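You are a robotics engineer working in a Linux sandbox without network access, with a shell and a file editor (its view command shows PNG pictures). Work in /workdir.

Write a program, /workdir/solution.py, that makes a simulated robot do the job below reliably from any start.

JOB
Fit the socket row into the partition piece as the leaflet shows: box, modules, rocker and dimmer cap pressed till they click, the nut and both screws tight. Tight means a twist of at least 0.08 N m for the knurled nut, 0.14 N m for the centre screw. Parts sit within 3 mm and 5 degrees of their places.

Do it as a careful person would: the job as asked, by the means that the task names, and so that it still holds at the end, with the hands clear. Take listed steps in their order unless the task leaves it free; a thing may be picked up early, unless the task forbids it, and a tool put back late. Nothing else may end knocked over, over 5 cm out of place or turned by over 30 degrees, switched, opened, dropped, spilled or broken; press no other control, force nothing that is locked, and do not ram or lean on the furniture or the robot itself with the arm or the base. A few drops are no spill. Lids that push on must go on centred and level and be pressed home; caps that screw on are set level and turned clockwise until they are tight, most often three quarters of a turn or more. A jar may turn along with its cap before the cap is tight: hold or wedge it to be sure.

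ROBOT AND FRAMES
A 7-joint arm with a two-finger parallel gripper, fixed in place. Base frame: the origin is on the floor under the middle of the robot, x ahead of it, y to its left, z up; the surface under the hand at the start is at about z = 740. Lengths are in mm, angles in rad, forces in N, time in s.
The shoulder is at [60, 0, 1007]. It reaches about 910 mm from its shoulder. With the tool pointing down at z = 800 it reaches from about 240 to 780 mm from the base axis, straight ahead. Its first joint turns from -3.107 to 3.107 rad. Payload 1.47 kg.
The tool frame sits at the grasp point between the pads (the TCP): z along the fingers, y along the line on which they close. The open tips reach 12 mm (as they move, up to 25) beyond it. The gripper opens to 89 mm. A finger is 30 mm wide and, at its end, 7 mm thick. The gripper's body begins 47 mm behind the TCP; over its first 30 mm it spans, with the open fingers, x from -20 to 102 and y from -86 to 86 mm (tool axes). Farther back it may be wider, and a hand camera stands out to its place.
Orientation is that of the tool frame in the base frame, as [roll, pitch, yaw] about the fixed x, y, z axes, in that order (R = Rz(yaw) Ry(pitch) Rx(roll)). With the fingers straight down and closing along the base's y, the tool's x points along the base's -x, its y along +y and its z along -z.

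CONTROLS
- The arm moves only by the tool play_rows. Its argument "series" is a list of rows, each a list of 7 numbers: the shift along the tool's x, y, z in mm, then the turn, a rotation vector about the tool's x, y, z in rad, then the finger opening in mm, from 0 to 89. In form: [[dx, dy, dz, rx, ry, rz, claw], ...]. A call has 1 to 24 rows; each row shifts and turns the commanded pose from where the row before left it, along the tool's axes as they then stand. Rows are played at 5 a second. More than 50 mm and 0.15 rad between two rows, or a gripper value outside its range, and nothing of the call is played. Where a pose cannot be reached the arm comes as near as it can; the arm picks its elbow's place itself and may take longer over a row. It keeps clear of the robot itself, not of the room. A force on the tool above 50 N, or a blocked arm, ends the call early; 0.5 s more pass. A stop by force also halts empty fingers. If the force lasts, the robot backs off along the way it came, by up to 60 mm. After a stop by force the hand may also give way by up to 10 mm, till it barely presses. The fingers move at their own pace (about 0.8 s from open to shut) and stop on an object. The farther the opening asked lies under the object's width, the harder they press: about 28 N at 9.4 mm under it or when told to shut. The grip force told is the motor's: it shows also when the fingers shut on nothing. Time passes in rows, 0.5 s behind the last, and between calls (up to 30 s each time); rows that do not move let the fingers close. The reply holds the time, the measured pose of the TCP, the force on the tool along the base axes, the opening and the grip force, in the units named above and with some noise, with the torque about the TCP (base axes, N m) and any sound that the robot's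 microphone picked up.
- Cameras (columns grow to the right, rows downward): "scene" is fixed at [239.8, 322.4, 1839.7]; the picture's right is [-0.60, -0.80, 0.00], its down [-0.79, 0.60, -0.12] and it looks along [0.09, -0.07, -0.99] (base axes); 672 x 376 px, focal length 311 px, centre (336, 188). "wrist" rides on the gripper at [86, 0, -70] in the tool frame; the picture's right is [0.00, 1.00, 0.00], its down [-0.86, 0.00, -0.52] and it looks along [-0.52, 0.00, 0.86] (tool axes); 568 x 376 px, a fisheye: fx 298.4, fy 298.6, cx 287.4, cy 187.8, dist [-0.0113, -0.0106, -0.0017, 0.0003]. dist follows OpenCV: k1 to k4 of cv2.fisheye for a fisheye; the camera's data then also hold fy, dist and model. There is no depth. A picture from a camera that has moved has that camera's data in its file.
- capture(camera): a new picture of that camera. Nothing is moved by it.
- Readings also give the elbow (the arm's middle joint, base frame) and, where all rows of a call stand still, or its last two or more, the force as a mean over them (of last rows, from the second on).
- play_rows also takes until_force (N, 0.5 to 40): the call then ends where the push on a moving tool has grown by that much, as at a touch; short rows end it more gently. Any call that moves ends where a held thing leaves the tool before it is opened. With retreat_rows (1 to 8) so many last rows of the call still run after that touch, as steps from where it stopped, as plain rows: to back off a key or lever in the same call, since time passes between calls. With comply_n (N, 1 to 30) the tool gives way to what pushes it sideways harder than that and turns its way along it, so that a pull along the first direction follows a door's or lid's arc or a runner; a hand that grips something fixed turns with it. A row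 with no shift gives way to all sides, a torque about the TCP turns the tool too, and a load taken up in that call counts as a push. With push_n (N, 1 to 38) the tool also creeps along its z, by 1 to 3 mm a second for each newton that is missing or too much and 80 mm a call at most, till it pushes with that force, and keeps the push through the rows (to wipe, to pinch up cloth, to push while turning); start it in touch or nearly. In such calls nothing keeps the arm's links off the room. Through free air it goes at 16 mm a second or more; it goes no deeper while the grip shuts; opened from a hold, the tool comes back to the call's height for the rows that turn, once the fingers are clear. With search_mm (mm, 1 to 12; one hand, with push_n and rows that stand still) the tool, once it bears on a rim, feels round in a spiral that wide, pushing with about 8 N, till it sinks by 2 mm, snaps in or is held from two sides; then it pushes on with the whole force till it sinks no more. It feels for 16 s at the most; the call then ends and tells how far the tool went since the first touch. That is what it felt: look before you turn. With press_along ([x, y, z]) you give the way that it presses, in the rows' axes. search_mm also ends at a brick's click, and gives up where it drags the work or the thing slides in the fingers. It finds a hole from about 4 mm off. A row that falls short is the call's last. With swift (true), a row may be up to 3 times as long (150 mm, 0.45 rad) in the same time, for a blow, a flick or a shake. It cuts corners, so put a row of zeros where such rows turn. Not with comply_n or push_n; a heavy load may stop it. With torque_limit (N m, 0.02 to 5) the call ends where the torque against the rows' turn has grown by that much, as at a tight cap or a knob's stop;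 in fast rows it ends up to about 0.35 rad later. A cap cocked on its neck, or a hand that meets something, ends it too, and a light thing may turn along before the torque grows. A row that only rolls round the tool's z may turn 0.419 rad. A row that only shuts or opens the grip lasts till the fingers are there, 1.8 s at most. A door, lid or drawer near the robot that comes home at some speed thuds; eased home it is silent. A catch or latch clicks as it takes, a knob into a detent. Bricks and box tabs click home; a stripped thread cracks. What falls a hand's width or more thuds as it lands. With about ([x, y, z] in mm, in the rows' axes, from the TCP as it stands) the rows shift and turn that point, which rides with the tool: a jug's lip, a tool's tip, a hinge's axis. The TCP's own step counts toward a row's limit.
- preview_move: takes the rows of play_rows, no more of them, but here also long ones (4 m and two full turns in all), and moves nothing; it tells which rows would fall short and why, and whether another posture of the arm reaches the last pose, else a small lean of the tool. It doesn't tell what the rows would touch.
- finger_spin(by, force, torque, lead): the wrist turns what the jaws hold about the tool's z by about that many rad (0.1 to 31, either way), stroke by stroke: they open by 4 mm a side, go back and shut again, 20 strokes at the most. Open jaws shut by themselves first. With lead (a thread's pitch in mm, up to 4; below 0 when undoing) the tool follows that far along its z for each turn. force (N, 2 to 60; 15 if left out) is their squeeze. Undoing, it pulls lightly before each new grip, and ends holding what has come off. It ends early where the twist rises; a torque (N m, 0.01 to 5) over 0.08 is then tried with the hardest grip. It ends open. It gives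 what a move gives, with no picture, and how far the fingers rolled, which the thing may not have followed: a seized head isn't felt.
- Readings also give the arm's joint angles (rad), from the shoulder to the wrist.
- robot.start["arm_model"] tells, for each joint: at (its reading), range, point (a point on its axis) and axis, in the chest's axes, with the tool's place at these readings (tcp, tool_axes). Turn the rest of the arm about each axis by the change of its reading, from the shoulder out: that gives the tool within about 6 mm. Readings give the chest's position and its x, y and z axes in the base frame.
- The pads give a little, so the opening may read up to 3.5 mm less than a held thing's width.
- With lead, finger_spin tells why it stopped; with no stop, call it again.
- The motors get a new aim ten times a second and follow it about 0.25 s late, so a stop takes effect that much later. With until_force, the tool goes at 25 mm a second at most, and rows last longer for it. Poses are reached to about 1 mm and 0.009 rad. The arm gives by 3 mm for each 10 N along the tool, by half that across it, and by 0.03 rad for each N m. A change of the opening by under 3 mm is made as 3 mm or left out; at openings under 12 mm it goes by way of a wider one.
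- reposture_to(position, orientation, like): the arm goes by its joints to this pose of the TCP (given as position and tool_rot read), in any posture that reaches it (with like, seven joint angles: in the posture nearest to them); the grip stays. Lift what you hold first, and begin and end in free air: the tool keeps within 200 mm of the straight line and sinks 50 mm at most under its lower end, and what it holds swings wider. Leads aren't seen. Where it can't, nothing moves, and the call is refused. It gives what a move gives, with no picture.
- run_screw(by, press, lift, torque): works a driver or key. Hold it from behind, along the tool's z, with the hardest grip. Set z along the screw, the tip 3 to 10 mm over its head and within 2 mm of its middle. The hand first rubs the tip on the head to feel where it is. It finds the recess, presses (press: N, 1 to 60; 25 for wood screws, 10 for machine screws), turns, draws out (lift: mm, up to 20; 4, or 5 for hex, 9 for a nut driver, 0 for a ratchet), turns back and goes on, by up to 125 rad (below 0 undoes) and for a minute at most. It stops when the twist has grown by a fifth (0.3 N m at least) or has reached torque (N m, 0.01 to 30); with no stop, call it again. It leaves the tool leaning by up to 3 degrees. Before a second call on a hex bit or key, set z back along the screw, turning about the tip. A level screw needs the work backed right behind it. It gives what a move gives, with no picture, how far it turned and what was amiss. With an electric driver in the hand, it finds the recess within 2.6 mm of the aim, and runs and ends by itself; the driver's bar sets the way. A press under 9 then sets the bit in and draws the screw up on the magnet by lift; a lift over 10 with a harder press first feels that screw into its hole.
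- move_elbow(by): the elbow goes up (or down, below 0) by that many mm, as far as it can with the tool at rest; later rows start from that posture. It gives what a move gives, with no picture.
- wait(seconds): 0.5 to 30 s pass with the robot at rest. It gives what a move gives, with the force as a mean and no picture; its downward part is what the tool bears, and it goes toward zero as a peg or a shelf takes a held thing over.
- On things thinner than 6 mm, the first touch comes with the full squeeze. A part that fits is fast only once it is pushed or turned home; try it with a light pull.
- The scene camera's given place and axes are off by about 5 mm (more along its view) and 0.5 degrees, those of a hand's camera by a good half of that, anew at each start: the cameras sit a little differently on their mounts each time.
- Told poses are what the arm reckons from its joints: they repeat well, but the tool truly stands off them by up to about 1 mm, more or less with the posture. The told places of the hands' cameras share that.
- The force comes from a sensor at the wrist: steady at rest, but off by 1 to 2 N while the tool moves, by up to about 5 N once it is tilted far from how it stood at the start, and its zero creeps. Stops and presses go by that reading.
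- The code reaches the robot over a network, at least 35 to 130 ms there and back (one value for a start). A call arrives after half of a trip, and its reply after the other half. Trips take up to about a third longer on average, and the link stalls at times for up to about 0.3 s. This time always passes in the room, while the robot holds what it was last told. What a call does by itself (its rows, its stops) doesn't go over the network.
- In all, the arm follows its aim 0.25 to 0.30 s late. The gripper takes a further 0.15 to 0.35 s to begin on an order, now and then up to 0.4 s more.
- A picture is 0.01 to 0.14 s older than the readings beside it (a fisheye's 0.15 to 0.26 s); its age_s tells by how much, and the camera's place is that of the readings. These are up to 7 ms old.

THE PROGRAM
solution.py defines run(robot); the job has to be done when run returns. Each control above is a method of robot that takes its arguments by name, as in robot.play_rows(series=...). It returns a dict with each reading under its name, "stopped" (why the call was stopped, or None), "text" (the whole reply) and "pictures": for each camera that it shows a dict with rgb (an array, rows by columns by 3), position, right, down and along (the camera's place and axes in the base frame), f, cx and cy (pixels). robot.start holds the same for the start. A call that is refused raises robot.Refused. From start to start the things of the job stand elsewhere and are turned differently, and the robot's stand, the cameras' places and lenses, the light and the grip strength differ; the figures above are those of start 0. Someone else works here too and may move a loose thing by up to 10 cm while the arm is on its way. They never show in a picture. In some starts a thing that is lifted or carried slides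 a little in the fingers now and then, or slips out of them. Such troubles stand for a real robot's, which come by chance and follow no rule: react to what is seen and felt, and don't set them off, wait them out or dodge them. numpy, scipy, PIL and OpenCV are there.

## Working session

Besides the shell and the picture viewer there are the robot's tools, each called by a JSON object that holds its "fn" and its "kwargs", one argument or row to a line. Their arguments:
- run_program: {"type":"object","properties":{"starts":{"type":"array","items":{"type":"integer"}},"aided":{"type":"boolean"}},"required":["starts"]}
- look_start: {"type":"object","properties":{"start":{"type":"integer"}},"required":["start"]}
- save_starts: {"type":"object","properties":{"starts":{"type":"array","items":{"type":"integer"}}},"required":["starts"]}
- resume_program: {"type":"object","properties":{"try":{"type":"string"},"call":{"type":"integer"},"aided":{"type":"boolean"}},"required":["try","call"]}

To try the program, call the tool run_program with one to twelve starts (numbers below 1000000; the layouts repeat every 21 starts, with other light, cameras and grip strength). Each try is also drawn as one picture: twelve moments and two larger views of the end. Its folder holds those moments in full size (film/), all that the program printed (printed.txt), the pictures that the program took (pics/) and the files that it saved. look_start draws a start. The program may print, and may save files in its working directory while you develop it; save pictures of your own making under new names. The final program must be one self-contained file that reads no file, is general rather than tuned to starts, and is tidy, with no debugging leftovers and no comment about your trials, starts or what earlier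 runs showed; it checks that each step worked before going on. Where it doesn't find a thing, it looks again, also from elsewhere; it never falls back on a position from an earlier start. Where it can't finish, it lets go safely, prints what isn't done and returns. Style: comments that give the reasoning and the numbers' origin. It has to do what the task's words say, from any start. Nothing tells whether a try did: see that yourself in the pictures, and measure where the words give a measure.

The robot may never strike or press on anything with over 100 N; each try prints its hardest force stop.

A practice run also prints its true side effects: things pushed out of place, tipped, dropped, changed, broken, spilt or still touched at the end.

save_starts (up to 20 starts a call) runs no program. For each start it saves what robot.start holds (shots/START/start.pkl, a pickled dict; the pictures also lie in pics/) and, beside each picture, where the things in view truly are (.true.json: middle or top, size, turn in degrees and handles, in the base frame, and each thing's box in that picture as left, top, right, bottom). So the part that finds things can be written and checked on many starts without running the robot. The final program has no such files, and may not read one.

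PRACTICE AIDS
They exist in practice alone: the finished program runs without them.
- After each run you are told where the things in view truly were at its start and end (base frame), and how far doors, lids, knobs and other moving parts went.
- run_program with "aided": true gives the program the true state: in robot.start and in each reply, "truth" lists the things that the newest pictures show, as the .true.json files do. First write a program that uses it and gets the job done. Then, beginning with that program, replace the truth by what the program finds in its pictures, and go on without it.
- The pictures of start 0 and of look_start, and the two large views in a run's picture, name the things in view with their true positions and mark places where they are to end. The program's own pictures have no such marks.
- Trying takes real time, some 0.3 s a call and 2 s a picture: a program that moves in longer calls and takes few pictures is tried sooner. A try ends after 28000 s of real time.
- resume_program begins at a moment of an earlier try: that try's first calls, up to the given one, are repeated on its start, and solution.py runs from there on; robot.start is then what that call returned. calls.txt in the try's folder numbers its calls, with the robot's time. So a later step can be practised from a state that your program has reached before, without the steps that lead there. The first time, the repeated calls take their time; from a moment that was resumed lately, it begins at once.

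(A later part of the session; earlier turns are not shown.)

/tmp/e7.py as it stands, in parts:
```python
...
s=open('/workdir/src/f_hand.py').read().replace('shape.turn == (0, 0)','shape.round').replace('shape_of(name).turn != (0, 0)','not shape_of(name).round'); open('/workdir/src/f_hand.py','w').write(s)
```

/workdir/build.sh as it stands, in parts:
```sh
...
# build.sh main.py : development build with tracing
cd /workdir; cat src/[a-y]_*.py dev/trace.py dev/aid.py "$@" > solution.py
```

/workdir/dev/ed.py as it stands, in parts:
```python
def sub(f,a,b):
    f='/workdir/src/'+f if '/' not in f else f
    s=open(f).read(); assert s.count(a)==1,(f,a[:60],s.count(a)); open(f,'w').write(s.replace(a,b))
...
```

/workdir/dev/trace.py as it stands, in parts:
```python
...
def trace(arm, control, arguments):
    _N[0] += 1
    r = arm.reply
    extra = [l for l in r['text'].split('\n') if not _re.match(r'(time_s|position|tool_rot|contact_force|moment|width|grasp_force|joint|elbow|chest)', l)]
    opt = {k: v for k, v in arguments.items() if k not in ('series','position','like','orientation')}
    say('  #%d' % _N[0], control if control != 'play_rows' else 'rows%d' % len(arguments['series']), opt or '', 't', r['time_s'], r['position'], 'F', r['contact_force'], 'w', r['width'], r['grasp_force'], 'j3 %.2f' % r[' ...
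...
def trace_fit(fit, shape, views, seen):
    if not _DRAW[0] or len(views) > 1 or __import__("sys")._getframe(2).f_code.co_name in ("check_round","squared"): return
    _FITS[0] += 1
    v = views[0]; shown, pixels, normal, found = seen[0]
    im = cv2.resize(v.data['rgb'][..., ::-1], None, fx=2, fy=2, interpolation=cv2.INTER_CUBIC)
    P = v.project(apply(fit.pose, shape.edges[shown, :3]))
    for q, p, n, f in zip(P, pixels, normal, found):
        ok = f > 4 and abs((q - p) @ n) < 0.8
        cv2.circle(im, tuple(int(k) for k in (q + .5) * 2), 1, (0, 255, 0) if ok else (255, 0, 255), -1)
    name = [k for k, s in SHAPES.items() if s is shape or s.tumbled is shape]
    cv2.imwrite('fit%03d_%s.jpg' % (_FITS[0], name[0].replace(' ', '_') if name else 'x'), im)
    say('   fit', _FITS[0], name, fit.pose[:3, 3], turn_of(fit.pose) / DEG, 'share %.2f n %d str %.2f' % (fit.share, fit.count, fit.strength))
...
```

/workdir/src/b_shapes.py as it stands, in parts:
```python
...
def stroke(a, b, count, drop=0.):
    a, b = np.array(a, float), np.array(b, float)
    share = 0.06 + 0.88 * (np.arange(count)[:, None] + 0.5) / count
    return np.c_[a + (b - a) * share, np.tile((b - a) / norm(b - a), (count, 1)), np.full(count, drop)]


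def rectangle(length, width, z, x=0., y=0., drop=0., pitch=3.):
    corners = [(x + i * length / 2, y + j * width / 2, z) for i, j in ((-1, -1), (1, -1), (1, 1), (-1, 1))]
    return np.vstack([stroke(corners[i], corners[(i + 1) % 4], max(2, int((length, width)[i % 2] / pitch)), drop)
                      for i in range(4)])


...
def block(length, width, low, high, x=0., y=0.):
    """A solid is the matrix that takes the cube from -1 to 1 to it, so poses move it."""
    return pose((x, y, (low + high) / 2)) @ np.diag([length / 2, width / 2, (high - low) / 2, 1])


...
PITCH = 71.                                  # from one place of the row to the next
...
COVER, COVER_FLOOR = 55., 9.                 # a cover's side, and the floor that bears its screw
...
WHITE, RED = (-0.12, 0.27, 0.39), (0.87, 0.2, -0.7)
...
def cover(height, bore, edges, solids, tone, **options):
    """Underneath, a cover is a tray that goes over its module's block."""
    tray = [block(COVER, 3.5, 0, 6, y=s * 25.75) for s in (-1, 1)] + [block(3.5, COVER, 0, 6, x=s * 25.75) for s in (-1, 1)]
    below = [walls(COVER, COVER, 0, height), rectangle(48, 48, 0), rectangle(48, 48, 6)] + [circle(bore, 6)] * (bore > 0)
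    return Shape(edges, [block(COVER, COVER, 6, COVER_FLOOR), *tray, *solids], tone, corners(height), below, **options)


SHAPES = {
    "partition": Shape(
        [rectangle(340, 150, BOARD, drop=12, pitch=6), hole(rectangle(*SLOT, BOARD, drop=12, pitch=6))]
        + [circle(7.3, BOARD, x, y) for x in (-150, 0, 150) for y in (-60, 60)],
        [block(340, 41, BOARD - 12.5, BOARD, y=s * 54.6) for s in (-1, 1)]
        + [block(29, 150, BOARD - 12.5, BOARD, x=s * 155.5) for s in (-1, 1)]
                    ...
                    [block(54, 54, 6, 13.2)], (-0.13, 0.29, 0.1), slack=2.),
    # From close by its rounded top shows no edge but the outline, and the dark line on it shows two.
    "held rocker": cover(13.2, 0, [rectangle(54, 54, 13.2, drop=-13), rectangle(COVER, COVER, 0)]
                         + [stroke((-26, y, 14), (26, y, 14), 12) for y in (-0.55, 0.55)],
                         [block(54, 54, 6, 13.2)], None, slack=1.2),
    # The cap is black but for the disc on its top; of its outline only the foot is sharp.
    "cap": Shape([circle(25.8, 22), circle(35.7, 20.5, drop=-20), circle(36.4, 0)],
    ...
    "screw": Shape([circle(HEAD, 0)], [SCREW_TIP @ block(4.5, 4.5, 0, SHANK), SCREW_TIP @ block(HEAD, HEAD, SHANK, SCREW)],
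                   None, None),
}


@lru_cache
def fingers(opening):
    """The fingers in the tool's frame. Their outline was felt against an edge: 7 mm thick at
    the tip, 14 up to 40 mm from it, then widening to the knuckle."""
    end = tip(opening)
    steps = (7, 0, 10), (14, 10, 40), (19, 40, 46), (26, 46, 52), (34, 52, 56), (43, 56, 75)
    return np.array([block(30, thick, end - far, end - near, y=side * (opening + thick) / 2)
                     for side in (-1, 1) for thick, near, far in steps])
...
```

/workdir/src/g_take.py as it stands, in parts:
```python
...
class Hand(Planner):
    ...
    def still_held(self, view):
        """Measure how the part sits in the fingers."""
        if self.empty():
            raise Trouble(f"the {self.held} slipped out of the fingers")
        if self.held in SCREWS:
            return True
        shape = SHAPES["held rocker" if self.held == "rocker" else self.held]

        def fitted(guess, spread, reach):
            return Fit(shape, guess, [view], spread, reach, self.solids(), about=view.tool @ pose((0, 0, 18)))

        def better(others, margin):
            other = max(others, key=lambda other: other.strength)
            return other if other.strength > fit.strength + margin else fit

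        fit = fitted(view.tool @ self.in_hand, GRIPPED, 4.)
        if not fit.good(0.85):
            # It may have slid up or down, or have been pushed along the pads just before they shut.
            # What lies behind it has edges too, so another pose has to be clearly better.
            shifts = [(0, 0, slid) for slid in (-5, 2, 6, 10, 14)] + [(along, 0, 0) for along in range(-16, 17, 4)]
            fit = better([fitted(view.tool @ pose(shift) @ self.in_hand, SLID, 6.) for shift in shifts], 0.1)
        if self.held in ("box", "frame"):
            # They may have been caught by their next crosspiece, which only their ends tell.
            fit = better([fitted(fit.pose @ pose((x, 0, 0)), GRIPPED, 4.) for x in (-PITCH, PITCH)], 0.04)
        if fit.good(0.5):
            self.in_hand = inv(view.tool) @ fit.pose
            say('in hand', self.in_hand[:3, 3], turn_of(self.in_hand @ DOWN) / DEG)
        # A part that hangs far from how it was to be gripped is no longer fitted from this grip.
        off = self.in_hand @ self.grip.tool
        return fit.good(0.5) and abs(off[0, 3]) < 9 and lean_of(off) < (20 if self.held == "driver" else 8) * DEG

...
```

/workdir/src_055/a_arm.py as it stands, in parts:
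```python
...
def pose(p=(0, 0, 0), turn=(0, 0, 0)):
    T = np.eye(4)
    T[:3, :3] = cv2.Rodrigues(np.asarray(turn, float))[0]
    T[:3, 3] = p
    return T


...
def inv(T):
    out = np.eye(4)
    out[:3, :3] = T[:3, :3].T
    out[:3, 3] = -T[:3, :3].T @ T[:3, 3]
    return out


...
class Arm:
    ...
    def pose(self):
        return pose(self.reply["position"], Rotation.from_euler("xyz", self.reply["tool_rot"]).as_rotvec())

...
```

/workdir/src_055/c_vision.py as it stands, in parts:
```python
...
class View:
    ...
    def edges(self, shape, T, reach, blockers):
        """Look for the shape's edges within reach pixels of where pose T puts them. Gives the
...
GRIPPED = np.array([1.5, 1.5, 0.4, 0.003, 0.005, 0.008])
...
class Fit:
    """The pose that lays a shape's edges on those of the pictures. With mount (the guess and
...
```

View /workdir/v/a.png

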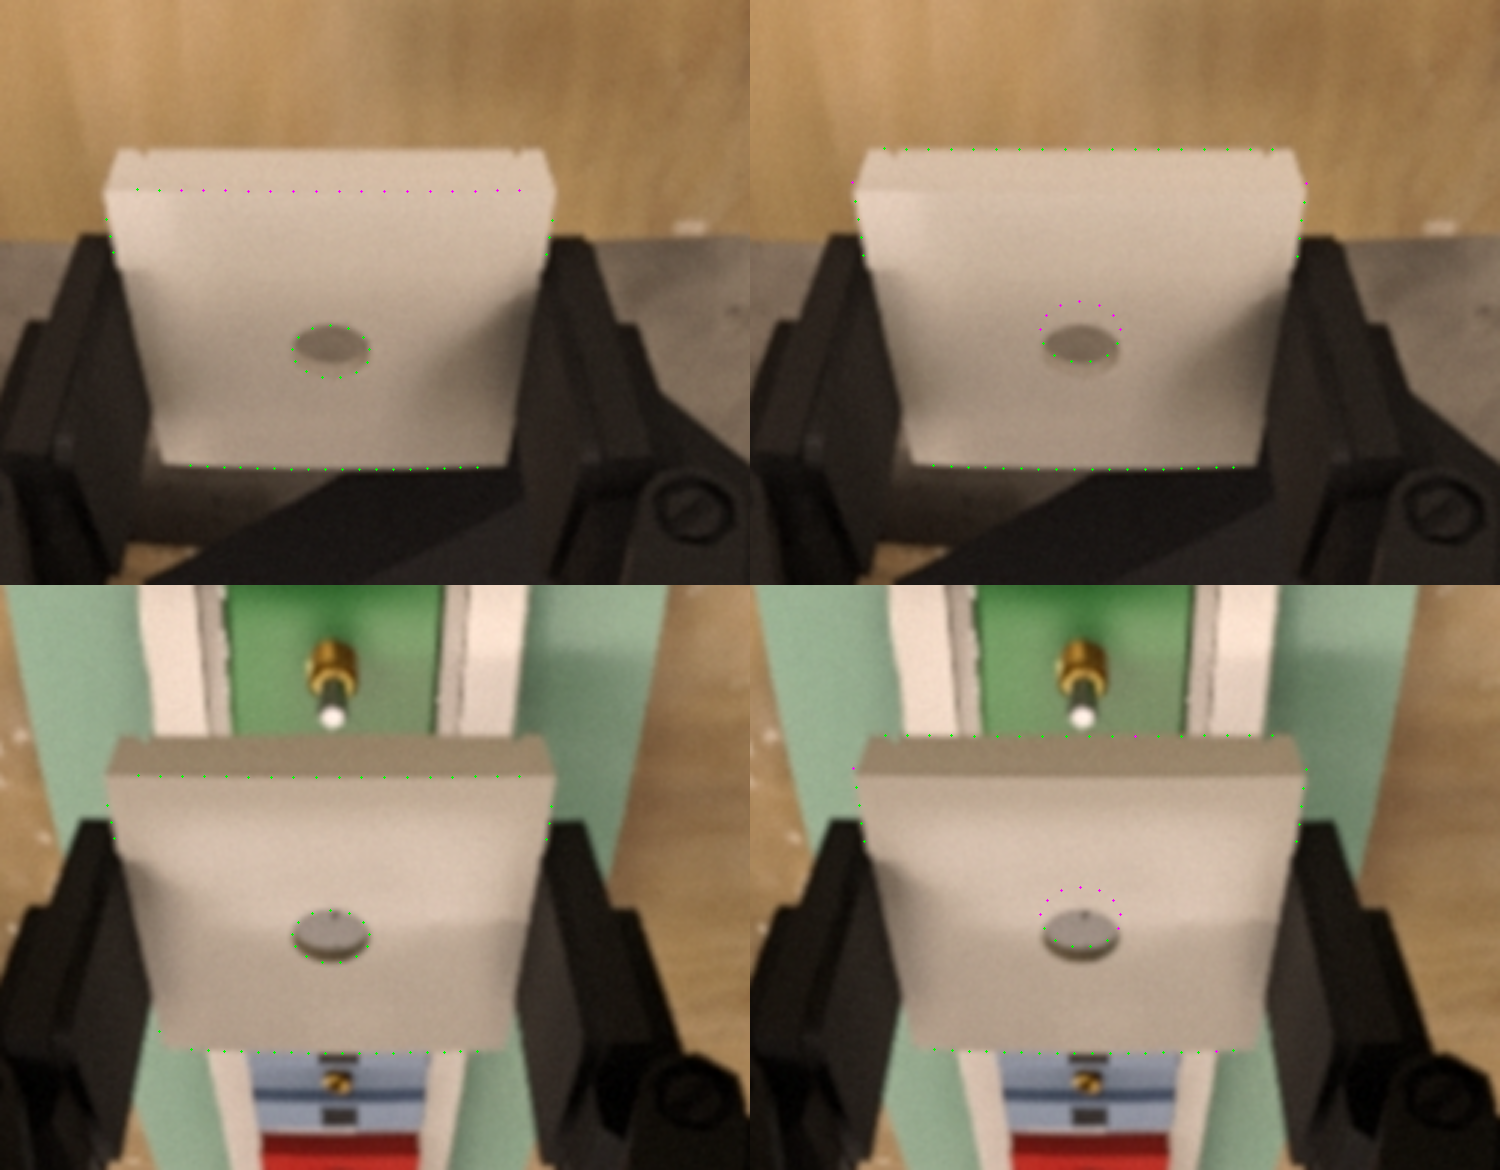

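```bash
cd /workdir; cat > /tmp/e.py <<'EOF'
import sys; sys.path.insert(0,'dev')
from ed import *
sub('src/b_shapes.py','''    # From close by its rounded top shows no edge but the outline, and the dark line on it shows two.
    "held rocker": cover(13.2, 0, [rectangle(54, 54, 13.2, drop=-13), rectangle(COVER, COVER, 0)]
                         + [stroke((-26, y, 14), (26, y, 14), 12) for y in (-0.55, 0.55)],
                         [block(54, 54, 6, 13.2)], None, slack=1.2),
''','')
sub('src/b_shapes.py','''                   None, None),
}
''','''                   None, None),
}

# In the fingers a plain part may show no edge between its top and its near side, so its foot is
# sought too. From that close the dark line on the rocker has two edges.
HELD = {**SHAPES,
        "dimmer cover": cover(9, 10.6, [SHAPES["dimmer cover"].edges, rectangle(COVER, COVER, 0)], [], WHITE),
        "rocker": cover(13.2, 0, [rectangle(54, 54, 13.2, drop=-13), rectangle(COVER, COVER, 0)]
                        + [stroke((-26, y, 14), (26, y, 14), 12) for y in (-0.55, 0.55)],
                        [block(54, 54, 6, 13.2)], WHITE, slack=1.2)}
''')
sub('src/g_take.py','''        shape = SHAPES["held rocker" if self.held == "rocker" else self.held]

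        def fitted(guess, spread, reach):
            return Fit(shape, guess,''','''
        def fitted(guess, spread, reach):
            return Fit(HELD[self.held], guess,''')
sub('src/g_take.py','''            other = max(others, key=lambda other: other.strength)''','''            other = max(others, key=lambda other: other.strength, default=fit)''')
sub('src/g_take.py','''            fit = better([fitted(fit.pose @ pose((x, 0, 0)), GRIPPED, 4.) for x in (-PITCH, PITCH)], 0.04)''','''            shifted = [fit.pose @ pose((x, 0, 0)) for x in (-PITCH, PITCH)]
            fit = better([fitted(T, GRIPPED, 4.) for T in shifted if abs((inv(T) @ view.tool)[0, 3]) < 1.5 * PITCH], 0.04)''')
sub('dev/trace.py','''    name = [k for k, s in SHAPES.items() if s is shape or s.tumbled is shape]''','''    name = [k for k, s in [*SHAPES.items(), *HELD.items()] if s is shape or s.tumbled is shape][:1]''')
EOF
python3 /tmp/e.py; sed -n '/def still_held/,/def empty/p' src/g_take.py; (python3 dev/ih3.py $(ls runs | grep -E '^053') > /tmp/o1.txt 2>&1 &  python3 dev/ih3.py $(ls runs | grep -E '^055') > /tmp/o2.txt 2>&1; wait); cat /tmp/o1.txt /tmp/o2.txt
```

```text
    def still_held(self, view):
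        """Measure how the part sits in the fingers."""
        if self.empty():
            raise Trouble(f"the {self.held} slipped out of the fingers")
        if self.held in SCREWS:
            return True

        def fitted(guess, spread, reach):
            return Fit(HELD[self.held], guess, [view], spread, reach, self.solids(), about=view.tool @ pose((0, 0, 18)))

        def better(others, margin):
            other = max(others, key=lambda other: other.strength, default=fit)
            return other if other.strength > fit.strength + margin else fit

        fit = fitted(view.tool @ self.in_hand, GRIPPED, 4.)
        if not fit.good(0.85):
            # It may have slid up or down, or have been pushed along the pads just before they shut.
            # What lies behind it has edges too, so another pose has to be clearly better.
            shifts = [(0, 0, slid) for slid in (-5, 2, 6, 10, 14)] + [(along, 0, 0) for along in range(-16, 17, 4)]
            fit = better([fitted(view.tool @ pose(shift) @ self.in_hand, SLID, 6.) for shift in shifts], 0.1)
        if self.held in ("box", "frame"):
            # They may have been caught by their next crosspiece, which only their ends tell.
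            shifted = [fit.pose @ pose((x, 0, 0)) for x in (-PITCH, PITCH)]
            fit = better([fitted(T, GRIPPED, 4.) for T in shifted if abs((inv(T) @ view.tool)[0, 3]) < 1.5 * PITCH], 0.04)
        if fit.good(0.5):
            self.in_hand = inv(view.tool) @ fit.pose
            say('in hand', self.in_hand[:3, 3], turn_of(self.in_hand @ DOWN) / DEG)
        # A part that hangs far from how it was to be gripped is no longer fitted from this grip.
        off = self.in_hand @ self.grip.tool
        return fit.good(0.5) and abs(off[0, 3]) < 9 and lean_of(off) < (20 if self.held == "driver" else 8) * DEG

    def empty(self):
053_start67 47 frame old share 0.36 [ 7.62  0.29 25.39] new [  7.9  -70.7   25.29] first 0.34 0.24 best 0.85 0.65 n 327
053_start67 48 frame old share 0.62 [ 7.64  0.32 25.36] new [  7.87 -70.69  25.38] first 0.62 0.47 best 0.90 0.70 n 327
053_start67 50
053_start68 126 cap old share 0.34 [-3.08  0.04 25.96] new [ 0.45  0.1  23.74] first 0.34 0.19 best 1.00 0.77 n 66
053_start68 127 cap old share 0.85 [ 0.55  0.07 23.67] new [-2.74  0.11 25.78] first 0.86 0.65 best 0.86 0.65 n 66
053_start68 56
053_start69 45
053_start70 46
053_start71 86 driver old share 0.86 [127.91   0.03 156.41] new [126.32   0.15 158.63] first 1.00 0.70 best 1.00 0.70 n 88
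053_start71 117 rocker old share 0.70 [ 7.58  0.69 16.1 ] new [ 5.29  0.57 13.15] first 0.65 0.54 best 0.65 0.54 n 180
053_start71 47
053_start72 48
053_start73 40 dimmer module old share 0.67 [ 0.79 -0.25 31.72] new [ 0.79 -0.27 31.68] first 0.68 0.52 best 0.68 0.52 n 117
053_start73 44
053_start74 77 driver old share 0.53 [125.48   3.72 154.37] new [137.13   6.8  141.23] first 0.59 0.41 best 1.00 0.70 n 88
053_start74 136 rocker old share 0.36 None new [ 0.48 -1.36 22.85] first 0.35 0.21 best 0.37 0.24 n 81
053_start74 137 rocker old share 0.40 None new [ 4.69 -1.12 23.97] first 0.32 0.18 best 0.54 0.33 n 82
053_start74 138 rocker old share 0.41 [ 2.31 -0.98 24.64] new [ 2.65 -1.68 25.37] first 0.30 0.17 best 0.57 0.37 n 82
053_start74 56
053_start75 87 rocker old share 0.69 [-4.25 -0.78 30.42] new [-4.19 -0.85 30.39] first 0.54 0.36 best 0.54 0.36 n 81
053_start75 91 rocker old share 0.97 [-1.39  0.37 24.3 ] new [ 1.72 -0.03 22.3 ] first 0.75 0.59 best 1.00 0.79 n 66
053_start75 46
053_start76 64 switch module old share 0.69 [ 0.2   0.03 32.76] new [ 0.05  0.16 32.87] first 0.68 0.45 best 0.68 0.45 n 143
053_start76 103 rocker old share 0.90 [-2.37 -0.45 24.75] new [ 1.36  0.04 22.38] first 0.66 0.48 best 1.00 0.72 n 67
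053_start76 46
053_start77 33 switch module old share 0.73 [-1.03 -0.02 33.75] new [-0.09  0.18 33.16] first 0.73 0.51 best 0.73 0.51 n 143
053_start77 85 dimmer cover old share 0.80 [ 0.03 -0.14 25.06] new [-0.73 -0.2  24.18] first 0.84 0.50 best 0.98 0.61 n 43
053_start77 89 nut old share 0.71 [ 0.27  0.29 25.55] new [ 0.32  0.28 25.52] first 0.68 0.48 best 0.68 0.48 n 31
053_start77 45
053_start78 84 rocker old share 0.98 [-1.82 -0.35 24.21] new [ 1.09  0.14 22.39] first 0.78 0.61 best 0.99 0.78 n 68
053_start78 52
055_start79 78 rocker old share 0.41 [-0.25 -0.9  19.88] new [-3.25  0.62 22.74] first 0.53 0.38 best 0.96 0.67 n 69
055_start79 79 rocker old share 0.77 [-1.02 -0.58 20.38] new [-3.2   0.2  22.67] first 0.75 0.47 best 0.96 0.59 n 97
055_start79 110 dimmer cover old share 0.80 [-0.24  0.3  25.23] new [-0.62  0.24 23.78] first 0.84 0.54 best 0.98 0.70 n 44
055_start79 46
055_start80 48
055_start81 96 nut old share 0.69 [-0.33 -0.01 26.62] new [ 0.58  0.14 25.75] first 0.75 0.54 best 0.75 0.54 n 32
055_start81 47
055_start82 58 dimmer module old share 0.66 [ 0.25 -0.02 32.02] new [ 0.24 -0.02 32.02] first 0.66 0.39 best 0.66 0.39 n 115
055_start82 48
055_start83 110 rocker old share 0.77 [-9.14  0.19 29.89] new [-0.06 -0.24 28.7 ] first 0.99 0.73 best 0.99 0.73 n 69
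055_start83 113 rocker old share 0.77 [-8.88  0.18 30.68] new [-0.64 -0.24 30.01] first 0.98 0.78 best 0.98 0.78 n 50
055_start83 114 rocker old share 0.87 [-7.82  0.18 30.74] new [-0.7  -0.25 30.42] first 0.64 0.48 best 0.97 0.71 n 68
055_start83 115 rocker old share 0.54 [ 7.59  0.15 31.95] new [-0.6  -0.27 29.84] first 0.51 0.34 best 0.99 0.70 n 69
055_start83 138 rocker old share 0.69 [-10.     0.15  29.27] new [ 0.29 -0.23 28.84] first 0.88 0.71 best 0.88 0.71 n 69
055_start83 144 rocker old share 0.69 [-9.26  0.14 29.24] new [-0.41 -0.28 29.11] first 0.96 0.77 best 0.96 0.77 n 50
055_start83 146 rocker old share 0.73 [-7.8   0.06 31.22] new [ 3.3  -0.27 29.17] first 0.96 0.75 best 0.96 0.75 n 69
055_start83 147 rocker old share 0.79 [-5.88  0.03 35.08] new [-0.96 -0.41 32.76] first 0.65 0.49 best 0.99 0.73 n 69
055_start83 423 rocker old share 0.82 [ 0.27  0.2  28.47] new [-1.67  0.16 30.49] first 0.74 0.54 best 0.93 0.65 n 67
055_start83 57
055_start84 45
055_start85 41 dimmer module old share 0.22 [ 0.16  0.27 38.41] new [ 1.52 -0.22 37.56] first 0.24 0.17 best 0.69 0.50 n 118
055_start85 42 dimmer module old share 0.66 [ 0.16  0.12 38.41] new [ 0.14  0.08 38.42] first 0.66 0.47 best 0.66 0.47 n 119
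055_start85 49
055_start86 44
055_start87 43 dimmer module old share 0.65 [ 0.06  0.26 32.57] new [-0.01  0.24 32.6 ] first 0.64 0.41 best 0.64 0.41 n 117
055_start87 89 rocker old share 0.80 [-1.16  0.3  31.62] new [ 1.78  0.37 28.61] first 0.99 0.74 best 0.99 0.74 n 67
055_start87 50
055_start88 43 data module old share 0.65 [-8.39  0.22 35.17] new [-8.28  0.22 35.12] first 0.66 0.46 best 0.66 0.46 n 176
055_start88 153 dimmer cover old share 0.62 [ 1.98  0.26 25.96] new [ 0.49  0.2  25.63] first 0.69 0.48 best 0.96 0.63 n 45
055_start88 52
055_start89 53
055_start90 37 rocker old share 0.82 [-0.81 -0.5  24.46] new [ 0.24  0.05 28.25] first 0.97 0.71 best 0.97 0.71 n 68
055_start90 56 switch module old share 0.68 [-0.49  0.01 32.77] new [-0.57 -0.   32.77] first 0.68 0.49 best 0.68 0.49 n 143
055_start90 45
```

```bash
cd /workdir; grep -n "say(\|trace\|keep(\|save(\|print(\|truth\|_N\[" src/*.py | cut -c1-200
```

```text
src/a_arm.py:189:        trace(self, control, arguments)
src/c_vision.py:181:        trace_fit(self, shape, views, seen)
src/d_screw.py:44:        say('   screw fit', self.pose[:3, 3], yaw_of(self.pose) / DEG, [round(-r.fun, 3) for r in found], self.contrast)
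src/d_survey.py:101:        say('find', name, 'merit %.2f' % merit, 'share %.2f' % fit.share, fit.count)
src/d_survey.py:124:            say('brass spot', spot.max(), self.corner + self.cell * np.array([column, row]))
src/d_survey.py:193:        say('   squared', fit.strength, other.strength)
src/e_bench.py:114:        keep(view, self.held, reply.get("truth"))
src/e_bench.py:179:        say("mount", self.mount[:3, 3], turn_of(self.mount) / DEG, self.level, fit.share, turn_of(fit.pose) / DEG)
src/e_bench.py:264:        for name, T in self.at.items(): R = inv(self.at['partition']) @ T; say('at', name, R[:3, 3], round(yaw_of(R) / DEG))
src/e_bench.py:286:                    say('moved?', other, fit.share)
src/e_bench.py:307:            say('close', middle, 'merit %.2f' % fit.merit, 'share %.2f' % fit.share, shape.middle(fit.pose), 'tilt %.0f' % (np.arccos(fit.pose[2, 2]) / DEG))
src/g_take.py:19:            say('grip', name, 'heading', yaw_of(grip.tool) / DEG, 'lean', lean_of(self.at[name] @ grip.tool) / DEG, 'opening', opening, 'tool', grip.tool[:3, 3], grip.width, grip.fits
src/g_take.py:65:            say('bad width', arm.width)
src/g_take.py:81:        say('rake', name, push, lean_of(T) / DEG)
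src/g_take.py:119:            say('in hand', self.in_hand[:3, 3], turn_of(self.in_hand @ DOWN) / DEG)
src/g_take.py:179:        say('set down', arm.pose[2, 3] - T[2, 3], 'roll', np.arccos(spot[2, 2]) / DEG, 'lean', lean_of(T) / DEG)
src/g_take.py:200:            say('driver down', arm.pose[2, 3] - T[2, 3], arm.force)
src/g_take.py:204:                say('driver on', arm.pose[2, 3] - T[2, 3], arm.force)
src/h_job.py:67:            say('landed', arm.pose[2, 3] - T[2, 3], self.where()[:3, 3])
src/h_job.py:86:            say('led', x, y, (inv(foot) @ arm.pose @ self.in_hand)[:3, 3], arm.force - self.rest)
src/h_job.py:120:        say('landed', arm.pose[2, 3] - T[2, 3], self.where()[:3, 3])
src/h_job.py:135:        say('dropped in?', fit.share, Survey([view], place, (9, 9)).off_colour(shape, place))
src/h_job.py:157:                say('seated off', name, off)
src/h_job.py:177:        say('touched', arm.pose[2, 3] - T[2, 3])
src/h_job.py:191:        say(name, 'off its place', off[:3, 3], turn_of(off) / DEG, fit.share)
src/h_job.py:222:            say('spun', self.where()[:3, 3])
src/h_job.py:245:            say('pecked', height, self.where()[:3, 3], arm.reply["moment"])
src/h_job.py:269:            say('standing', np.log(green / blue))
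src/h_job.py:285:        say('board touch', arm.pose[2, 3] - board[2, 3])
src/h_job.py:296:            say('bit touch', aside, self.where()[:3, 3], touch)
src/h_job.py:306:                say('driven', arm.twist - untwisted, self.where()[:3, 3], 'click' in arm.heard)
src/h_job.py:326:            say('drawn', arm.pose[2, 3] - low, arm.force - self.rest, round(arm.twist - untwisted, 2), round(yaw_of(arm.pose), 3))
src/h_job.py:356:                say('TROUBLE', trouble); print('TROUBLE', trouble); save(self, 'trouble%d' % _N[0])
src/h_job.py:362:                    say('TROUBLE in recover', error); print('TROUBLE in recover', error)
src/z_run.py:9:            print(f"Stopped: {trouble}. Not done: {', '.join(what for what, *_ in steps[index:])}.")
src/z_run.py:11:    print("The socket row is fitted.")
```

```bash
cd /workdir; cat src/a_arm.py
```

```text
import heapq
from contextlib import suppress
from copy import copy
from functools import lru_cache
from itertools import islice, product

import cv2
import numpy as np
from scipy.fft import fft2, ifft2
from scipy.optimize import minimize
from scipy.spatial.transform import Rotation

UP = np.array([0., 0., 1.])
DEG = np.pi / 180


class Trouble(Exception):
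    """A step did not work; whoever catches it tries again or gives up."""


class Refusal(Trouble):
    """The robot did not take a call."""


# ---------------------------------------------------------------- poses (4 x 4 matrices, mm)

def pose(p=(0, 0, 0), turn=(0, 0, 0)):
    T = np.eye(4)
    T[:3, :3] = cv2.Rodrigues(np.asarray(turn, float))[0]
    T[:3, 3] = p
    return T


def flat(x, y, z, yaw=0.):
    return pose((x, y, z), (0, 0, yaw))


def inv(T):
    out = np.eye(4)
    out[:3, :3] = T[:3, :3].T
    out[:3, 3] = -T[:3, :3].T @ T[:3, 3]
    return out


def apply(T, points):
    return np.asarray(points, float) @ T[:3, :3].T + T[:3, 3]


def turn_of(T):
    return Rotation.from_matrix(T[:3, :3]).as_rotvec()


def yaw_of(T):
    return np.arctan2(T[1, 0], T[0, 0])


def lean_of(T):
    """Angle between a pose's z and the vertical, up or down."""
    return np.arccos(min(1., abs(T[2, 2])))


def upright(T):
    return T[2, 2] > np.cos(15 * DEG)


def raised(T, dz):
    return pose((0, 0, dz)) @ T


def wrap(angle, period=2 * np.pi):
    return (angle + period / 2) % period - period / 2


def norm(v):
    return float(np.linalg.norm(v))


def between(A, B, share):
    T = A @ pose(turn=turn_of(inv(A) @ B) * share)
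    T[:3, 3] = A[:3, 3] + (B[:3, 3] - A[:3, 3]) * share
    return T


# A level pose times DOWN is the tool pointing down, its camera on the pose's +x side.
DOWN = pose(turn=(np.pi, 0, 0))


def tip(opening):
    """How far the fingertips reach beyond the TCP: they swing on links of 55 mm, which
    stand straight at an opening of 19 mm (measured by touching the bench)."""
    return 25.3 - 55 + np.sqrt(55 ** 2 - (opening / 2 - 9.5) ** 2)


# ---------------------------------------------------------------- the arm

class Chain:
    """The arm's kinematics, from the model that the robot tells at the start."""

    def __init__(self, start):
        model = start["arm_model"]
        chest = np.eye(4)
        chest[:3, :3] = np.array(start["chest axes"]).T
        chest[:3, 3] = start["chest position"]
        self.at, self.range = np.array(model["at"]), np.array(model["range"])
        self.points = apply(chest, model["point"])
        self.axes = np.array(model["axis"]) @ chest[:3, :3].T
        self.axes /= np.linalg.norm(self.axes, axis=1)[:, None]
        self.tool = chest @ pose(model["tcp"], Rotation.from_matrix(np.array(model["tool_axes"]).T).as_rotvec())
        self.shoulder = self.points[0]

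    def forward(self, q):
        """The tool's pose, and a point on each joint's axis and that axis."""
        R, t, points, axes = np.eye(3), np.zeros(3), [], []
        for point, axis, angle in zip(self.points, self.axes, q - self.at):
            points.append(R @ point + t)
            axes.append(R @ axis)
            R = R @ cv2.Rodrigues(axis * angle)[0]
            t = points[-1] - R @ point
        T = np.eye(4)
        T[:3, :3], T[:3, 3] = R, t
        return T @ self.tool, np.array(points), np.array(axes)

    def polar(self, T):
        x, y = T[:2, 3] - self.shoulder[:2]
        return np.hypot(x, y), np.arctan2(y, x)

    def solve(self, T, near=None):
        """Joints for a pose with the elbow on top (third joint at 0), or None. Margins are
        kept to the joints' ends and to the stretched arm, where it would follow badly, and the
        elbow is kept from swinging far back, where the camera's mast stands."""
        bearing = self.polar(T)[1]
        heading = np.arctan2(T[0, 1], -T[1, 1])
        q = np.array([bearing, 0.3, 0, 1.6, 0, 1.2, wrap(bearing - heading)] if near is None else near, float)
        q[2] = 0
        free = [0, 1, 3, 4, 5, 6]
        for _ in range(30):
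            now, points, axes = self.forward(q)
            error = np.r_[(T[:3, 3] - now[:3, 3]) / 300, now[:3, :3] @ turn_of(inv(now) @ T)]
            if np.abs(error).max() < 1e-3:
                q[6] = wrap(q[6])
                inside = np.all((q > self.range[:, 0] + 0.12) & (q < self.range[:, 1] - 0.12))
                return q if inside and q[3] > 0.72 and q[1] > -0.75 else None
            J = np.c_[np.cross(axes, now[:3, 3] - points) / 300, axes].T[:, free]
            step = J.T @ np.linalg.solve(J @ J.T + 1e-3 * np.eye(6), error)
            q[free] += step * min(1, 0.5 / np.abs(step).max())
        return None


class Arm:
    """Turns poses into rows. Rows count from the commanded pose, so that one is tracked."""

    def __init__(self, robot):
        self.robot, self.chain = robot, Chain(robot.start)
        self.reply, self.heard = robot.start, ""
        self.slipped = False
        self.aim, self.opening = self.pose, 89.

    @property
    def pose(self):
        return pose(self.reply["position"], Rotation.from_euler("xyz", self.reply["tool_rot"]).as_rotvec())

    @property
    def joints(self):
        return np.array(self.reply["joint angles"])

    @property
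    def width(self):
        return self.reply["width"]

    @property
    def force(self):
        return np.array(self.reply["contact_force"])

    @property
    def twist(self):
        return self.reply["moment"][2]

    @property
    def snapped(self):
        """A push fit is heard to snap as it takes and to pop if it is pulled out again."""
        return self.heard.rfind("snap") > self.heard.rfind("pop")

    def call(self, control, **arguments):
        try:
            self.reply = getattr(self.robot, control)(**arguments)
        except self.robot.Refused as refusal:
            raise Refusal(f"{control} was refused: {refusal}")
        self.heard += "".join(line for line in self.reply["text"].splitlines() if line.startswith("heard"))
        trace(self, control, arguments)
        # Fingers that press while they stand apart give way, which is told as a slip too.
        if "left the tool" in (self.reply["stopped"] or "") and self.opening == 0:
            self.slipped = True
            raise Trouble("a thing slipped out of the fingers")
        return self.reply["stopped"]

    def resync(self):
        """After a stop the commanded pose is where the tool got to. Its turn is kept unless
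        that changed, since the readings' turn is coarser than the tracked one."""
        turned = norm(turn_of(inv(self.aim) @ self.pose)) > 0.03
        self.aim = self.pose if turned else pose(self.reply["position"], turn_of(self.aim))

    def play(self, poses, still=0, **options):
        """Go through the poses, then stand for some rows. Gives the reason of a stop, if any."""
        poses = list(poses)
        poses += [poses[-1] if poses else self.aim] * still
        for first in range(0, len(poses), 24):
            rows = []
            for T in poses[first:first + 24]:
                # The robot takes a row to 0.1 mm and 0.001 rad, so the aim is tracked that way too.
                step = inv(self.aim) @ T
                shift, turn = step[:3, 3].round(1), turn_of(step).round(3)
                rows.append([float(v) for v in (*shift, *turn, self.opening)])
                self.aim = self.aim @ pose(shift, turn)
            stopped = self.call("play_rows", series=rows, **options)
            astray = norm(self.aim[:3, 3] - self.reply["position"]) > 4.5
            if stopped or (astray and norm(self.force) < 3):
                self.resync()
            if "out of reach" in self.reply["text"] and astray:
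                raise Trouble("the arm fell short of a pose")
            if stopped:
                return stopped
        return None

    def line(self, T, step=40., still=0, **options):
        move = inv(self.aim) @ T
        count = int(max(1, np.ceil(norm(move[:3, 3]) / step), np.ceil(norm(turn_of(move)) / 0.13)))
        return self.play([between(self.aim, T, (i + 1) / count) for i in range(count)], still, **options)

    def lift(self, by, step=40., **options):
        return self.line(raised(self.aim, by), step, **options)

    def shift(self, by, step=40., **options):
        return self.line(pose(by) @ self.aim, step, **options)

    def press(self, rest):
        """Push straight down, in steps, till a push fit snaps. They take up to 45 N, and at 50 N
        the robot stops by itself. The arm would push the tool outward by half as much, so the
        aim is drawn inward and follows the sideways force. rest is the force told in free air."""
        bearing = self.chain.polar(self.aim)[1]
        inward = -0.13 * np.array([np.cos(bearing), np.sin(bearing)])
        for _ in range(20):
            *aside, push = self.force - rest
            if push > 45.5 or self.snapped:
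                break
            depth = min(5, (47 - push) / 2)
            if self.shift((*(inward * depth * (push > 3) + 0.12 * np.array(aside)), -depth), step=3, still=1):
                break
        # Some push is left on, since a pull of 5 N may undo the fit.
        push = (self.force - rest)[2]
        if push > 8:
            self.shift((self.reply["position"] - self.aim[:3, 3]) * (1 - 6 / push), step=3, still=1)

    def grip(self, opening):
        self.opening = float(np.clip(opening, 0, 89))
        return self.play([], still=3)

    def swing(self, T, joints):
        """Go to a pose by the joints, which also brings the elbow back on top."""
        self.call("reposture_to", position=[float(v) for v in T[:3, 3]], like=[float(v) for v in joints],
                  orientation=[float(v) for v in Rotation.from_matrix(T[:3, :3]).as_euler("xyz")])
        self.aim = T
        if self.reply["stopped"]:
            self.resync()
            raise Trouble("the arm was stopped on its way")
```

```bash
cd /workdir; cat src/e_bench.py
```

```text
# ---------------------------------------------------------------- the bench

SCREWS = ("first screw", "second screw")
PARTS = ("box", "frame", "dimmer module", "data module", "power module", "switch module",
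         "socket cover", "data cover", "dimmer cover", "rocker", "cap", "nut")
SURE = 0.35       # in close pictures a lost part's true pose has a merit of 0.2 to 0.7, a false one under 0.2
# A camera that looks straight down, the top of its picture toward a level pose's +x.
LOOKING_DOWN = flat(0, 0, 0, -np.pi / 2) @ DOWN


def kind_of(name):
    return "screw" if name in SCREWS else name


def shape_of(name):
    return SHAPES[kind_of(name)]


class Bench:
    """Knows where the things are, and moves and looks without hitting them."""

    def __init__(self, robot):
        self.robot, self.arm = robot, Arm(robot)
        self.chain = self.arm.chain
        self.mount = np.eye(4)
        self.camera = inv(self.arm.pose) @ View(robot.start["pictures"]["wrist"]).told
        self.level = 740.                    # the task's figure, until the partition is touched
        self.at = {}                         # name: pose, of all that is known and not in the hand
        self.last = {}                       # where things were last that have to be looked for
        self.fitted, self.outline = set(), None
        self.held, self.in_hand = None, None  # the name of what is in the hand, and its pose from the tool
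        self.grip, self.gripped = None, 0.   # how it was taken, and the opening then

    def solids(self, *but):
        found = [T @ shape_of(name).solids for name, T in self.at.items() if name not in but]
        return np.concatenate(found) if found else np.zeros((0, 4, 4))

    def stands(self, T):
        """Whether a pose is level on the bench."""
        return T[2, 2] > np.cos(2 * DEG) and T[2, 3] < self.level + 3

    def carried(self, T):
        return T @ self.in_hand @ shape_of(self.held).solids if self.held else np.zeros((0, 4, 4))

    def links(self, q):
        """The forearm and the wrist, which are about 100 mm thick."""
        _, points, _ = self.chain.forward(q)
        return np.array([beam(points[3], points[4], 50), beam(points[4], points[6], 45)])

    def room(self, q, solids):
        """How far the arm, the hand and its load are from everything at these joints."""
        T = self.chain.forward(q)[0]
        moving = np.concatenate([T @ hand(self.arm.width), self.carried(T), self.links(q)])
        return min(clearance(moving, solids), lowest(moving) - self.level)

    def aloft(self, q):
        """Joints for the tool pulled in and up, over everything, with the same bearing and roll."""
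        bearing = self.chain.polar(self.chain.forward(q)[0])[1]
        x, y = self.chain.shoulder[:2] + 400 * np.array([np.cos(bearing), np.sin(bearing)])
        high = self.chain.solve(flat(x, y, self.level + 380 + 130 * (self.held == "driver"), bearing) @ DOWN)
        return np.r_[high[:6], q[6]]

    def ways(self, goal):
        """The ways by the joints that leave room enough: the direct one, then ever higher ones."""
        start, solids = self.arm.joints, self.solids()
        wanted = min(25, 0.8 * self.room(start, solids), 0.8 * self.room(goal, solids))
        higher = ([self.chain.solve(raised(self.chain.forward(q)[0], rise), q) for q in (start, goal)] for rise in (40, 80, 160))
        for stops in ([], *higher, [self.aloft(goal)], [self.aloft(start)]):
            way = [start, *(q for q in stops if q is not None), goal]
            if all(self.room(a + (b - a) * share, solids) >= wanted for a, b in zip(way, way[1:])
                   for share in np.linspace(0, 1, 3 + int(np.abs(b - a).max() / 0.1))):
                yield way[1:-1]

    def carry(self, way):
        """The robot's own moves are so fast that a part which slips is thrown. Rows of 25 mm
        follow the same way at 125 mm a second, so that it just drops."""
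        poses = [self.arm.aim]
        for a, b in zip(way, way[1:]):
            for share in np.linspace(0, 1, 2 + int(np.abs(b - a).max() / 0.005))[1:]:
                T = self.chain.forward(a + (b - a) * share)[0]
                step = inv(poses[-1]) @ T
                if norm(step[:3, 3]) > 22 or norm(turn_of(step)) > 0.12 or share == 1:
                    poses.append(T)
        if self.arm.play(poses[1:]):
            raise Trouble("the arm was stopped on its way")

    def travel(self, T):
        """Go to a pose in free air."""
        arm, goal = self.arm, self.chain.solve(T)
        if goal is None:
            raise Trouble("a pose is out of reach")
        for skip in (0, 0, 1, 3):
            stops = next(islice(self.ways(goal), skip, None), [self.aloft(arm.joints), self.aloft(goal)])
            with suppress(Refusal):
                if self.held:
                    self.carry([arm.joints, *stops, goal])
                else:
                    for q in stops:
                        arm.swing(self.chain.forward(q)[0], q)
                return arm.swing(T, goal)
            # From an odd posture the joints may find no way; rows bring the tool upright first.
            arm.lift(40)
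            arm.line(self.chain.forward(self.aloft(arm.joints))[0], step=25)
        raise Trouble("the arm finds no way")

    def snap(self):
        """A wrist picture. It may be 0.26 s old and the arm 0.3 s late, so stand first. The
        camera is placed from the tool, against which its own told place wanders by a mm."""
        self.arm.play([], still=1)
        reply = self.robot.capture(camera="wrist")
        view = View(reply["pictures"]["wrist"], self.arm.pose, self.arm.width, self.camera).mounted(self.mount)
        keep(view, self.held, reply.get("truth"))
        return view

    def look(self, point, height, heading=0.):
        """A picture of a point from that far above, or None. Where the arm cannot bring the
        camera straight over it, the camera leans."""
        frame, solids = flat(*point[:2], self.level, self.chain.polar(pose(point))[1] + heading), self.solids()
        for lean in np.array([0, 10, -10, 20, -20, 30, -30, 40, -40]) * DEG:
            T = frame @ pose((-height * np.tan(lean), 0, height), (0, -lean, 0)) @ LOOKING_DOWN @ inv(self.camera)
            q = self.chain.solve(T)
            if q is not None and self.room(q, solids) > 20:
                with suppress(Trouble):
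                    self.travel(T)
                    view = self.snap()
                    return view.meter(self.at["partition"]) if "partition" in self.at else view
        return None

    def look_at(self, points, height):
        return [view for view in (self.look(point, height) for point in points) if view]

    def look_over(self, frame, xs, ys, height):
        """Pictures of a grid of points, taken to and fro."""
        return self.look_at(apply(frame, [(x, y, 0) for row, y in enumerate(ys) for x in xs[::(-1) ** row]]), height)

    def blockers(self, view, *but):
        return np.concatenate([self.solids(*but), self.carried(view.tool)])

    def shows(self, view, name):
        """Whether enough of a thing is in sight to measure it; a screw has to show whole."""
        points = np.vstack(ScrewFit.PARTS) if name in SCREWS else shape_of(name).edges[:, :3]
        return view.sees(apply(self.at[name], points), self.solids(name)).mean() > (0.95 if name in SCREWS else 0.4)

    def refit(self, name, view, spread=LYING, reach=8.):
        """Correct a thing's place from a picture. False if it is not where it was."""
        shape, blockers = shape_of(name), self.blockers(view, name)
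        fit = ScrewFit(self.at[name], view) if name in SCREWS else Fit(shape, self.at[name], [view], spread, reach, blockers)
        if fit.good():
            self.at[name] = fit.pose if name in SCREWS else squared(shape, fit, [view], blockers)
        return fit.good()

    def calibrate(self):
        """The told camera pose is off by some mm. Pictures of the partition from four rolls of
        the wrist show by how much, but for the height, which a light touch gives."""
        arm, views, centre = self.arm, [], self.at["partition"]
        bearing = self.chain.polar(centre)[1]
        for roll in (-130, -45, 45, 130):
            self.travel(flat(*centre[:2, 3], self.level + 195, bearing + roll * DEG) @ DOWN)
            views.append(self.snap().meter(centre))
        spread = np.array([15, 15, 5, 0.003, 0.003, 0.1])
        fit = Fit(SHAPES["partition"], centre, views, spread, 14., mount=(np.eye(4), MOUNT))
        over = flat(*fit.pose[:2, 3], self.level + BOARD + tip(20), yaw_of(fit.pose)) @ flat(0, -55, 0, np.pi / 2) @ DOWN
        self.travel(raised(over, 60))
        arm.grip(20)
        arm.line(raised(over, 12), until_force=3)
        if not arm.line(raised(over, -12), step=1.5, until_force=3):
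            raise Trouble("the partition was not felt where it was seen")
        self.level = arm.pose[2, 3] - tip(20) - BOARD
        arm.lift(60)
        arm.grip(89)
        spread[2] = 0.05
        fit = Fit(SHAPES["partition"], flat(*fit.pose[:2, 3], self.level, yaw_of(fit.pose)), views, spread, 6.,
                  mount=(fit.mount, MOUNT))
        if not fit.good(0.7):
            raise Trouble("the partition does not fit its pictures")
        self.mount, self.at["partition"] = fit.mount, flat(*fit.pose[:2, 3], self.level, yaw_of(fit.pose))
        say("mount", self.mount[:3, 3], turn_of(self.mount) / DEG, self.level, fit.share, turn_of(fit.pose) / DEG)
        return views

    def find_partition(self):
        """From 560 mm up the fisheye takes in all that the arm can reach in one direction."""
        self.arm.lift(max(0, self.level + 380 - self.arm.pose[2, 3]))
        for bearing in np.array([0, 40, -40, 80, -80]) * DEG:
            frame = flat(*self.chain.shoulder[:2], self.level, bearing) @ pose((480, 0, 0))
            view = self.look(frame[:3, 3], 560)
            if view:
                survey = Survey([view], frame, (400, 620), 3.)
                view.meter(next(survey.matches(SHAPES["partition"]))[1])
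                T = survey.find("partition", least=0.4)
                if T is not None:
                    # Its x runs to the right as the leaflet is read, from the robot's side.
                    away = (T[:3, 3] - self.chain.shoulder) @ T[:3, 1] > 0
                    self.at["partition"] = flat(*T[:2, 3], self.level, yaw_of(T) + np.pi * (not away))
                    return
        raise Trouble("the partition is not found")

    def spot(self, name, survey, least=0.1):
        """Search a survey for a thing, with all that is known left out of it. Gives whether it is there."""
        self.at.pop(name, None)
        survey.cover(self.solids())
        if name not in SCREWS:
            T = survey.find(name, self.solids(), least)
            if T is not None:
                self.at[name] = T
            return T is not None
        # From afar a screw is a speck. A close look shows whether it is one, and how it lies.
        near = (T for T in survey.brass_spots() if self.chain.polar(T)[0] < 860)
        for T, _ in zip(near, range(4)):
            for heading in (0, 50 * DEG, -50 * DEG):
                view = self.look(T[:3, 3], 215, heading)
                if view and view.sees(raised(T, 3)[None, :3, 3], self.solids())[0]:
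                    fit = ScrewFit(T, view)
                    if fit.good():
                        self.at[name] = fit.pose
                        return True
                    break
        return False

    def spot_driver(self, survey):
        """Search a survey for the driver as it stands in its block. If it is not there, both stay as they were known."""
        known = {name: self.at.pop(name) for name in ("driver", "tool block") if name in self.at}
        found = self.spot("tool block", survey)
        self.at.update({"driver": self.at["tool block"]} if found else known)
        return found

    def survey_bench(self, shift=0., height=400.):
        """Twelve pictures cover the bench as far as the arm reaches; from 400 mm up the fingers
        stay over the leaflet and the driver."""
        return self.look_over(self.at["partition"] @ pose((shift, shift, 0)), (-380, -140, 100, 320), (-150, 20, 190), height)

    @property
    def whole(self):
        """The middle and the half sizes of the bench, as far as it is searched."""
        return self.at["partition"] @ pose((-20, 50, 0)), (500, 330)

    def explore(self):
        """Find the tall things first, so that the camera can then be calibrated lower down."""
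        self.find_partition()
        views = []
        for shift, height in ((0, 400), (-50, 440), (50, 440)):
            views += self.survey_bench(shift, height)
            behind = Survey(views, self.at["partition"] @ pose((0, 230, 0)), (450, 150))
            if self.spot("leaflet", behind) and self.spot_driver(Survey(views, *self.whole)):
                break
        else:
            raise Trouble("the leaflet or the driver is not found")
        views += self.calibrate()
        survey = Survey([view.mounted(self.mount) for view in views], *self.whole)
        self.spot_driver(survey)
        for name in PARTS:
            self.spot(name, survey)
        for name in ("hand driver", "strip"):
            self.spot(name, survey, 0.3)
        for name in SCREWS:
            self.spot(name, survey)
        for name in (*PARTS, *SCREWS):
            if name not in self.at:
                # It may be hidden by another part, and is looked for again when its turn comes.
                with suppress(Trouble):
                    self.find_again(name)
        self.outline = cv2.convexHull(np.float32([T[:2, 3] for T in self.at.values()]))
        for name, T in self.at.items(): R = inv(self.at['partition']) @ T; say('at', name, R[:3, 3], round(yaw_of(R) / DEG))

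    def lose(self, name):
        self.last[name] = self.at.pop(name)

    def account_for(self, name):
        """Find what has been lost sight of, so that nothing unknown lies in the way."""
        for other in set(self.last) - {name}:
            with suppress(Trouble):
                self.find_again(other)
        if name not in self.at:
            self.find_again(name)

    def check_round(self, name, view):
        """Correct a thing's place from a picture, and see whether the parts round it still lie
        as they did; someone may have moved one. Gives whether all is as known."""
        for other in set(PARTS) & set(self.at) - self.fitted - {name}:
            T, shape = self.at[other], shape_of(other)
            blockers = self.solids(other)
            if norm((T - self.at[name])[:2, 3]) < 200 and view.sees(apply(T, shape.edges[:, :3]), blockers).mean() > 0.8:
                fit = Fit(shape, T, [view], LYING, 4., blockers)
                if fit.count >= 20 and not fit.good(0.3):
                    say('moved?', other, fit.share)
                    self.lose(other)
        if not self.refit(name, view):
            self.lose(name)
        return not self.last

    def on_bench(self, T, margin=10.):
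        """What lies between the things that were found at first is bench."""
        return self.outline is None or cv2.pointPolygonTest(self.outline, tuple(T[:2, 3]), True) > -margin

    def sightings(self, name, views, frame, half):
        """Look for a lost part in these pictures, then closely at the likeliest places. Gives the merit and pose found at each."""
        shape = shape_of(name)
        search = Search(shape, self.level, [(shape_of(other), T) for other, T in self.at.items()],
                        self.solids(*set(self.at) - self.fitted - {"partition"}))
        for place in islice((T for T in search.places(views, frame, half) if self.on_bench(T, 110)), 4):
            # Pictures from three sides give the height.
            self.at[name], middle = place, shape.middle(place)
            close = self.look_at(middle + 65 * np.array([(1, 0, 0), (-0.5, 0.87, 0), (-0.5, -0.87, 0)]), middle[2] - self.level + 230)
            del self.at[name]
            fit = search.best(close + views, place)
            say('close', middle, 'merit %.2f' % fit.merit, 'share %.2f' % fit.share, shape.middle(fit.pose), 'tilt %.0f' % (np.arccos(fit.pose[2, 2]) / DEG))
            # Of a true pose over 0.85 of the edges are met, of a false one in clutter under 0.77.
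            merit = fit.merit + fit.share - 0.85
            yield merit, self.settled(name, fit.pose, close or views)
            if merit > SURE:
                return

    def settled(self, name, T, views):
        """A part that is about upright on the bench stands on it. The nut is alike from both sides."""
        shape = shape_of(name)
        if name == "nut" and T[2, 2] < 0:
            T = T @ pose((0, 0, shape.height), (np.pi, 0, 0))
        middle = shape.middle(T)
        if T[2, 2] > np.cos(6 * DEG) and middle[2] < self.level + shape.height / 2 + 2.5 and name != "driver":
            return Fit(shape, flat(*middle[:2], self.level, yaw_of(T)), views, LYING, 3., self.solids()).pose
        return raised(T, max(0, self.level - lowest(T @ shape.solids)))

    def areas(self, last):
        """Pictures, middle and half sizes of ever wider searches, each with the merit that ends the search."""
        if last is not None:
            frame = flat(*last[:2, 3], self.level, yaw_of(self.at["partition"]))
            yield self.look_over(frame, (-70, 70), (-70, 70), 330) + self.look_over(frame, [0], [0], 330), frame, (240, 240), 0.22
        yield self.survey_bench(30, 400), *self.whole, 0.15
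        yield self.survey_bench(-40, 330), *self.whole, 0.1

    def find_again(self, name):
        """Look round where a thing was last, then over the whole bench, from new places each time."""
        self.arm.grip(89)
        found, last = [(0, None)], self.last.pop(name, None)
        # If the driver still stands somewhere, lower looks would knock it over.
        if name == "driver" and self.spot_driver(Survey(self.survey_bench(), *self.whole)):
            return
        for views, frame, half, enough in self.areas(last):
            if name in SCREWS:
                if self.spot(name, Survey(views, frame, half)):
                    return
            elif views:
                found += self.sightings(name, views, frame, half)
                merit, T = max(found, key=lambda sighting: sighting[0])
                if merit > enough:
                    self.at[name] = T
                    return
        raise Trouble(f"the {name} is not found")
```

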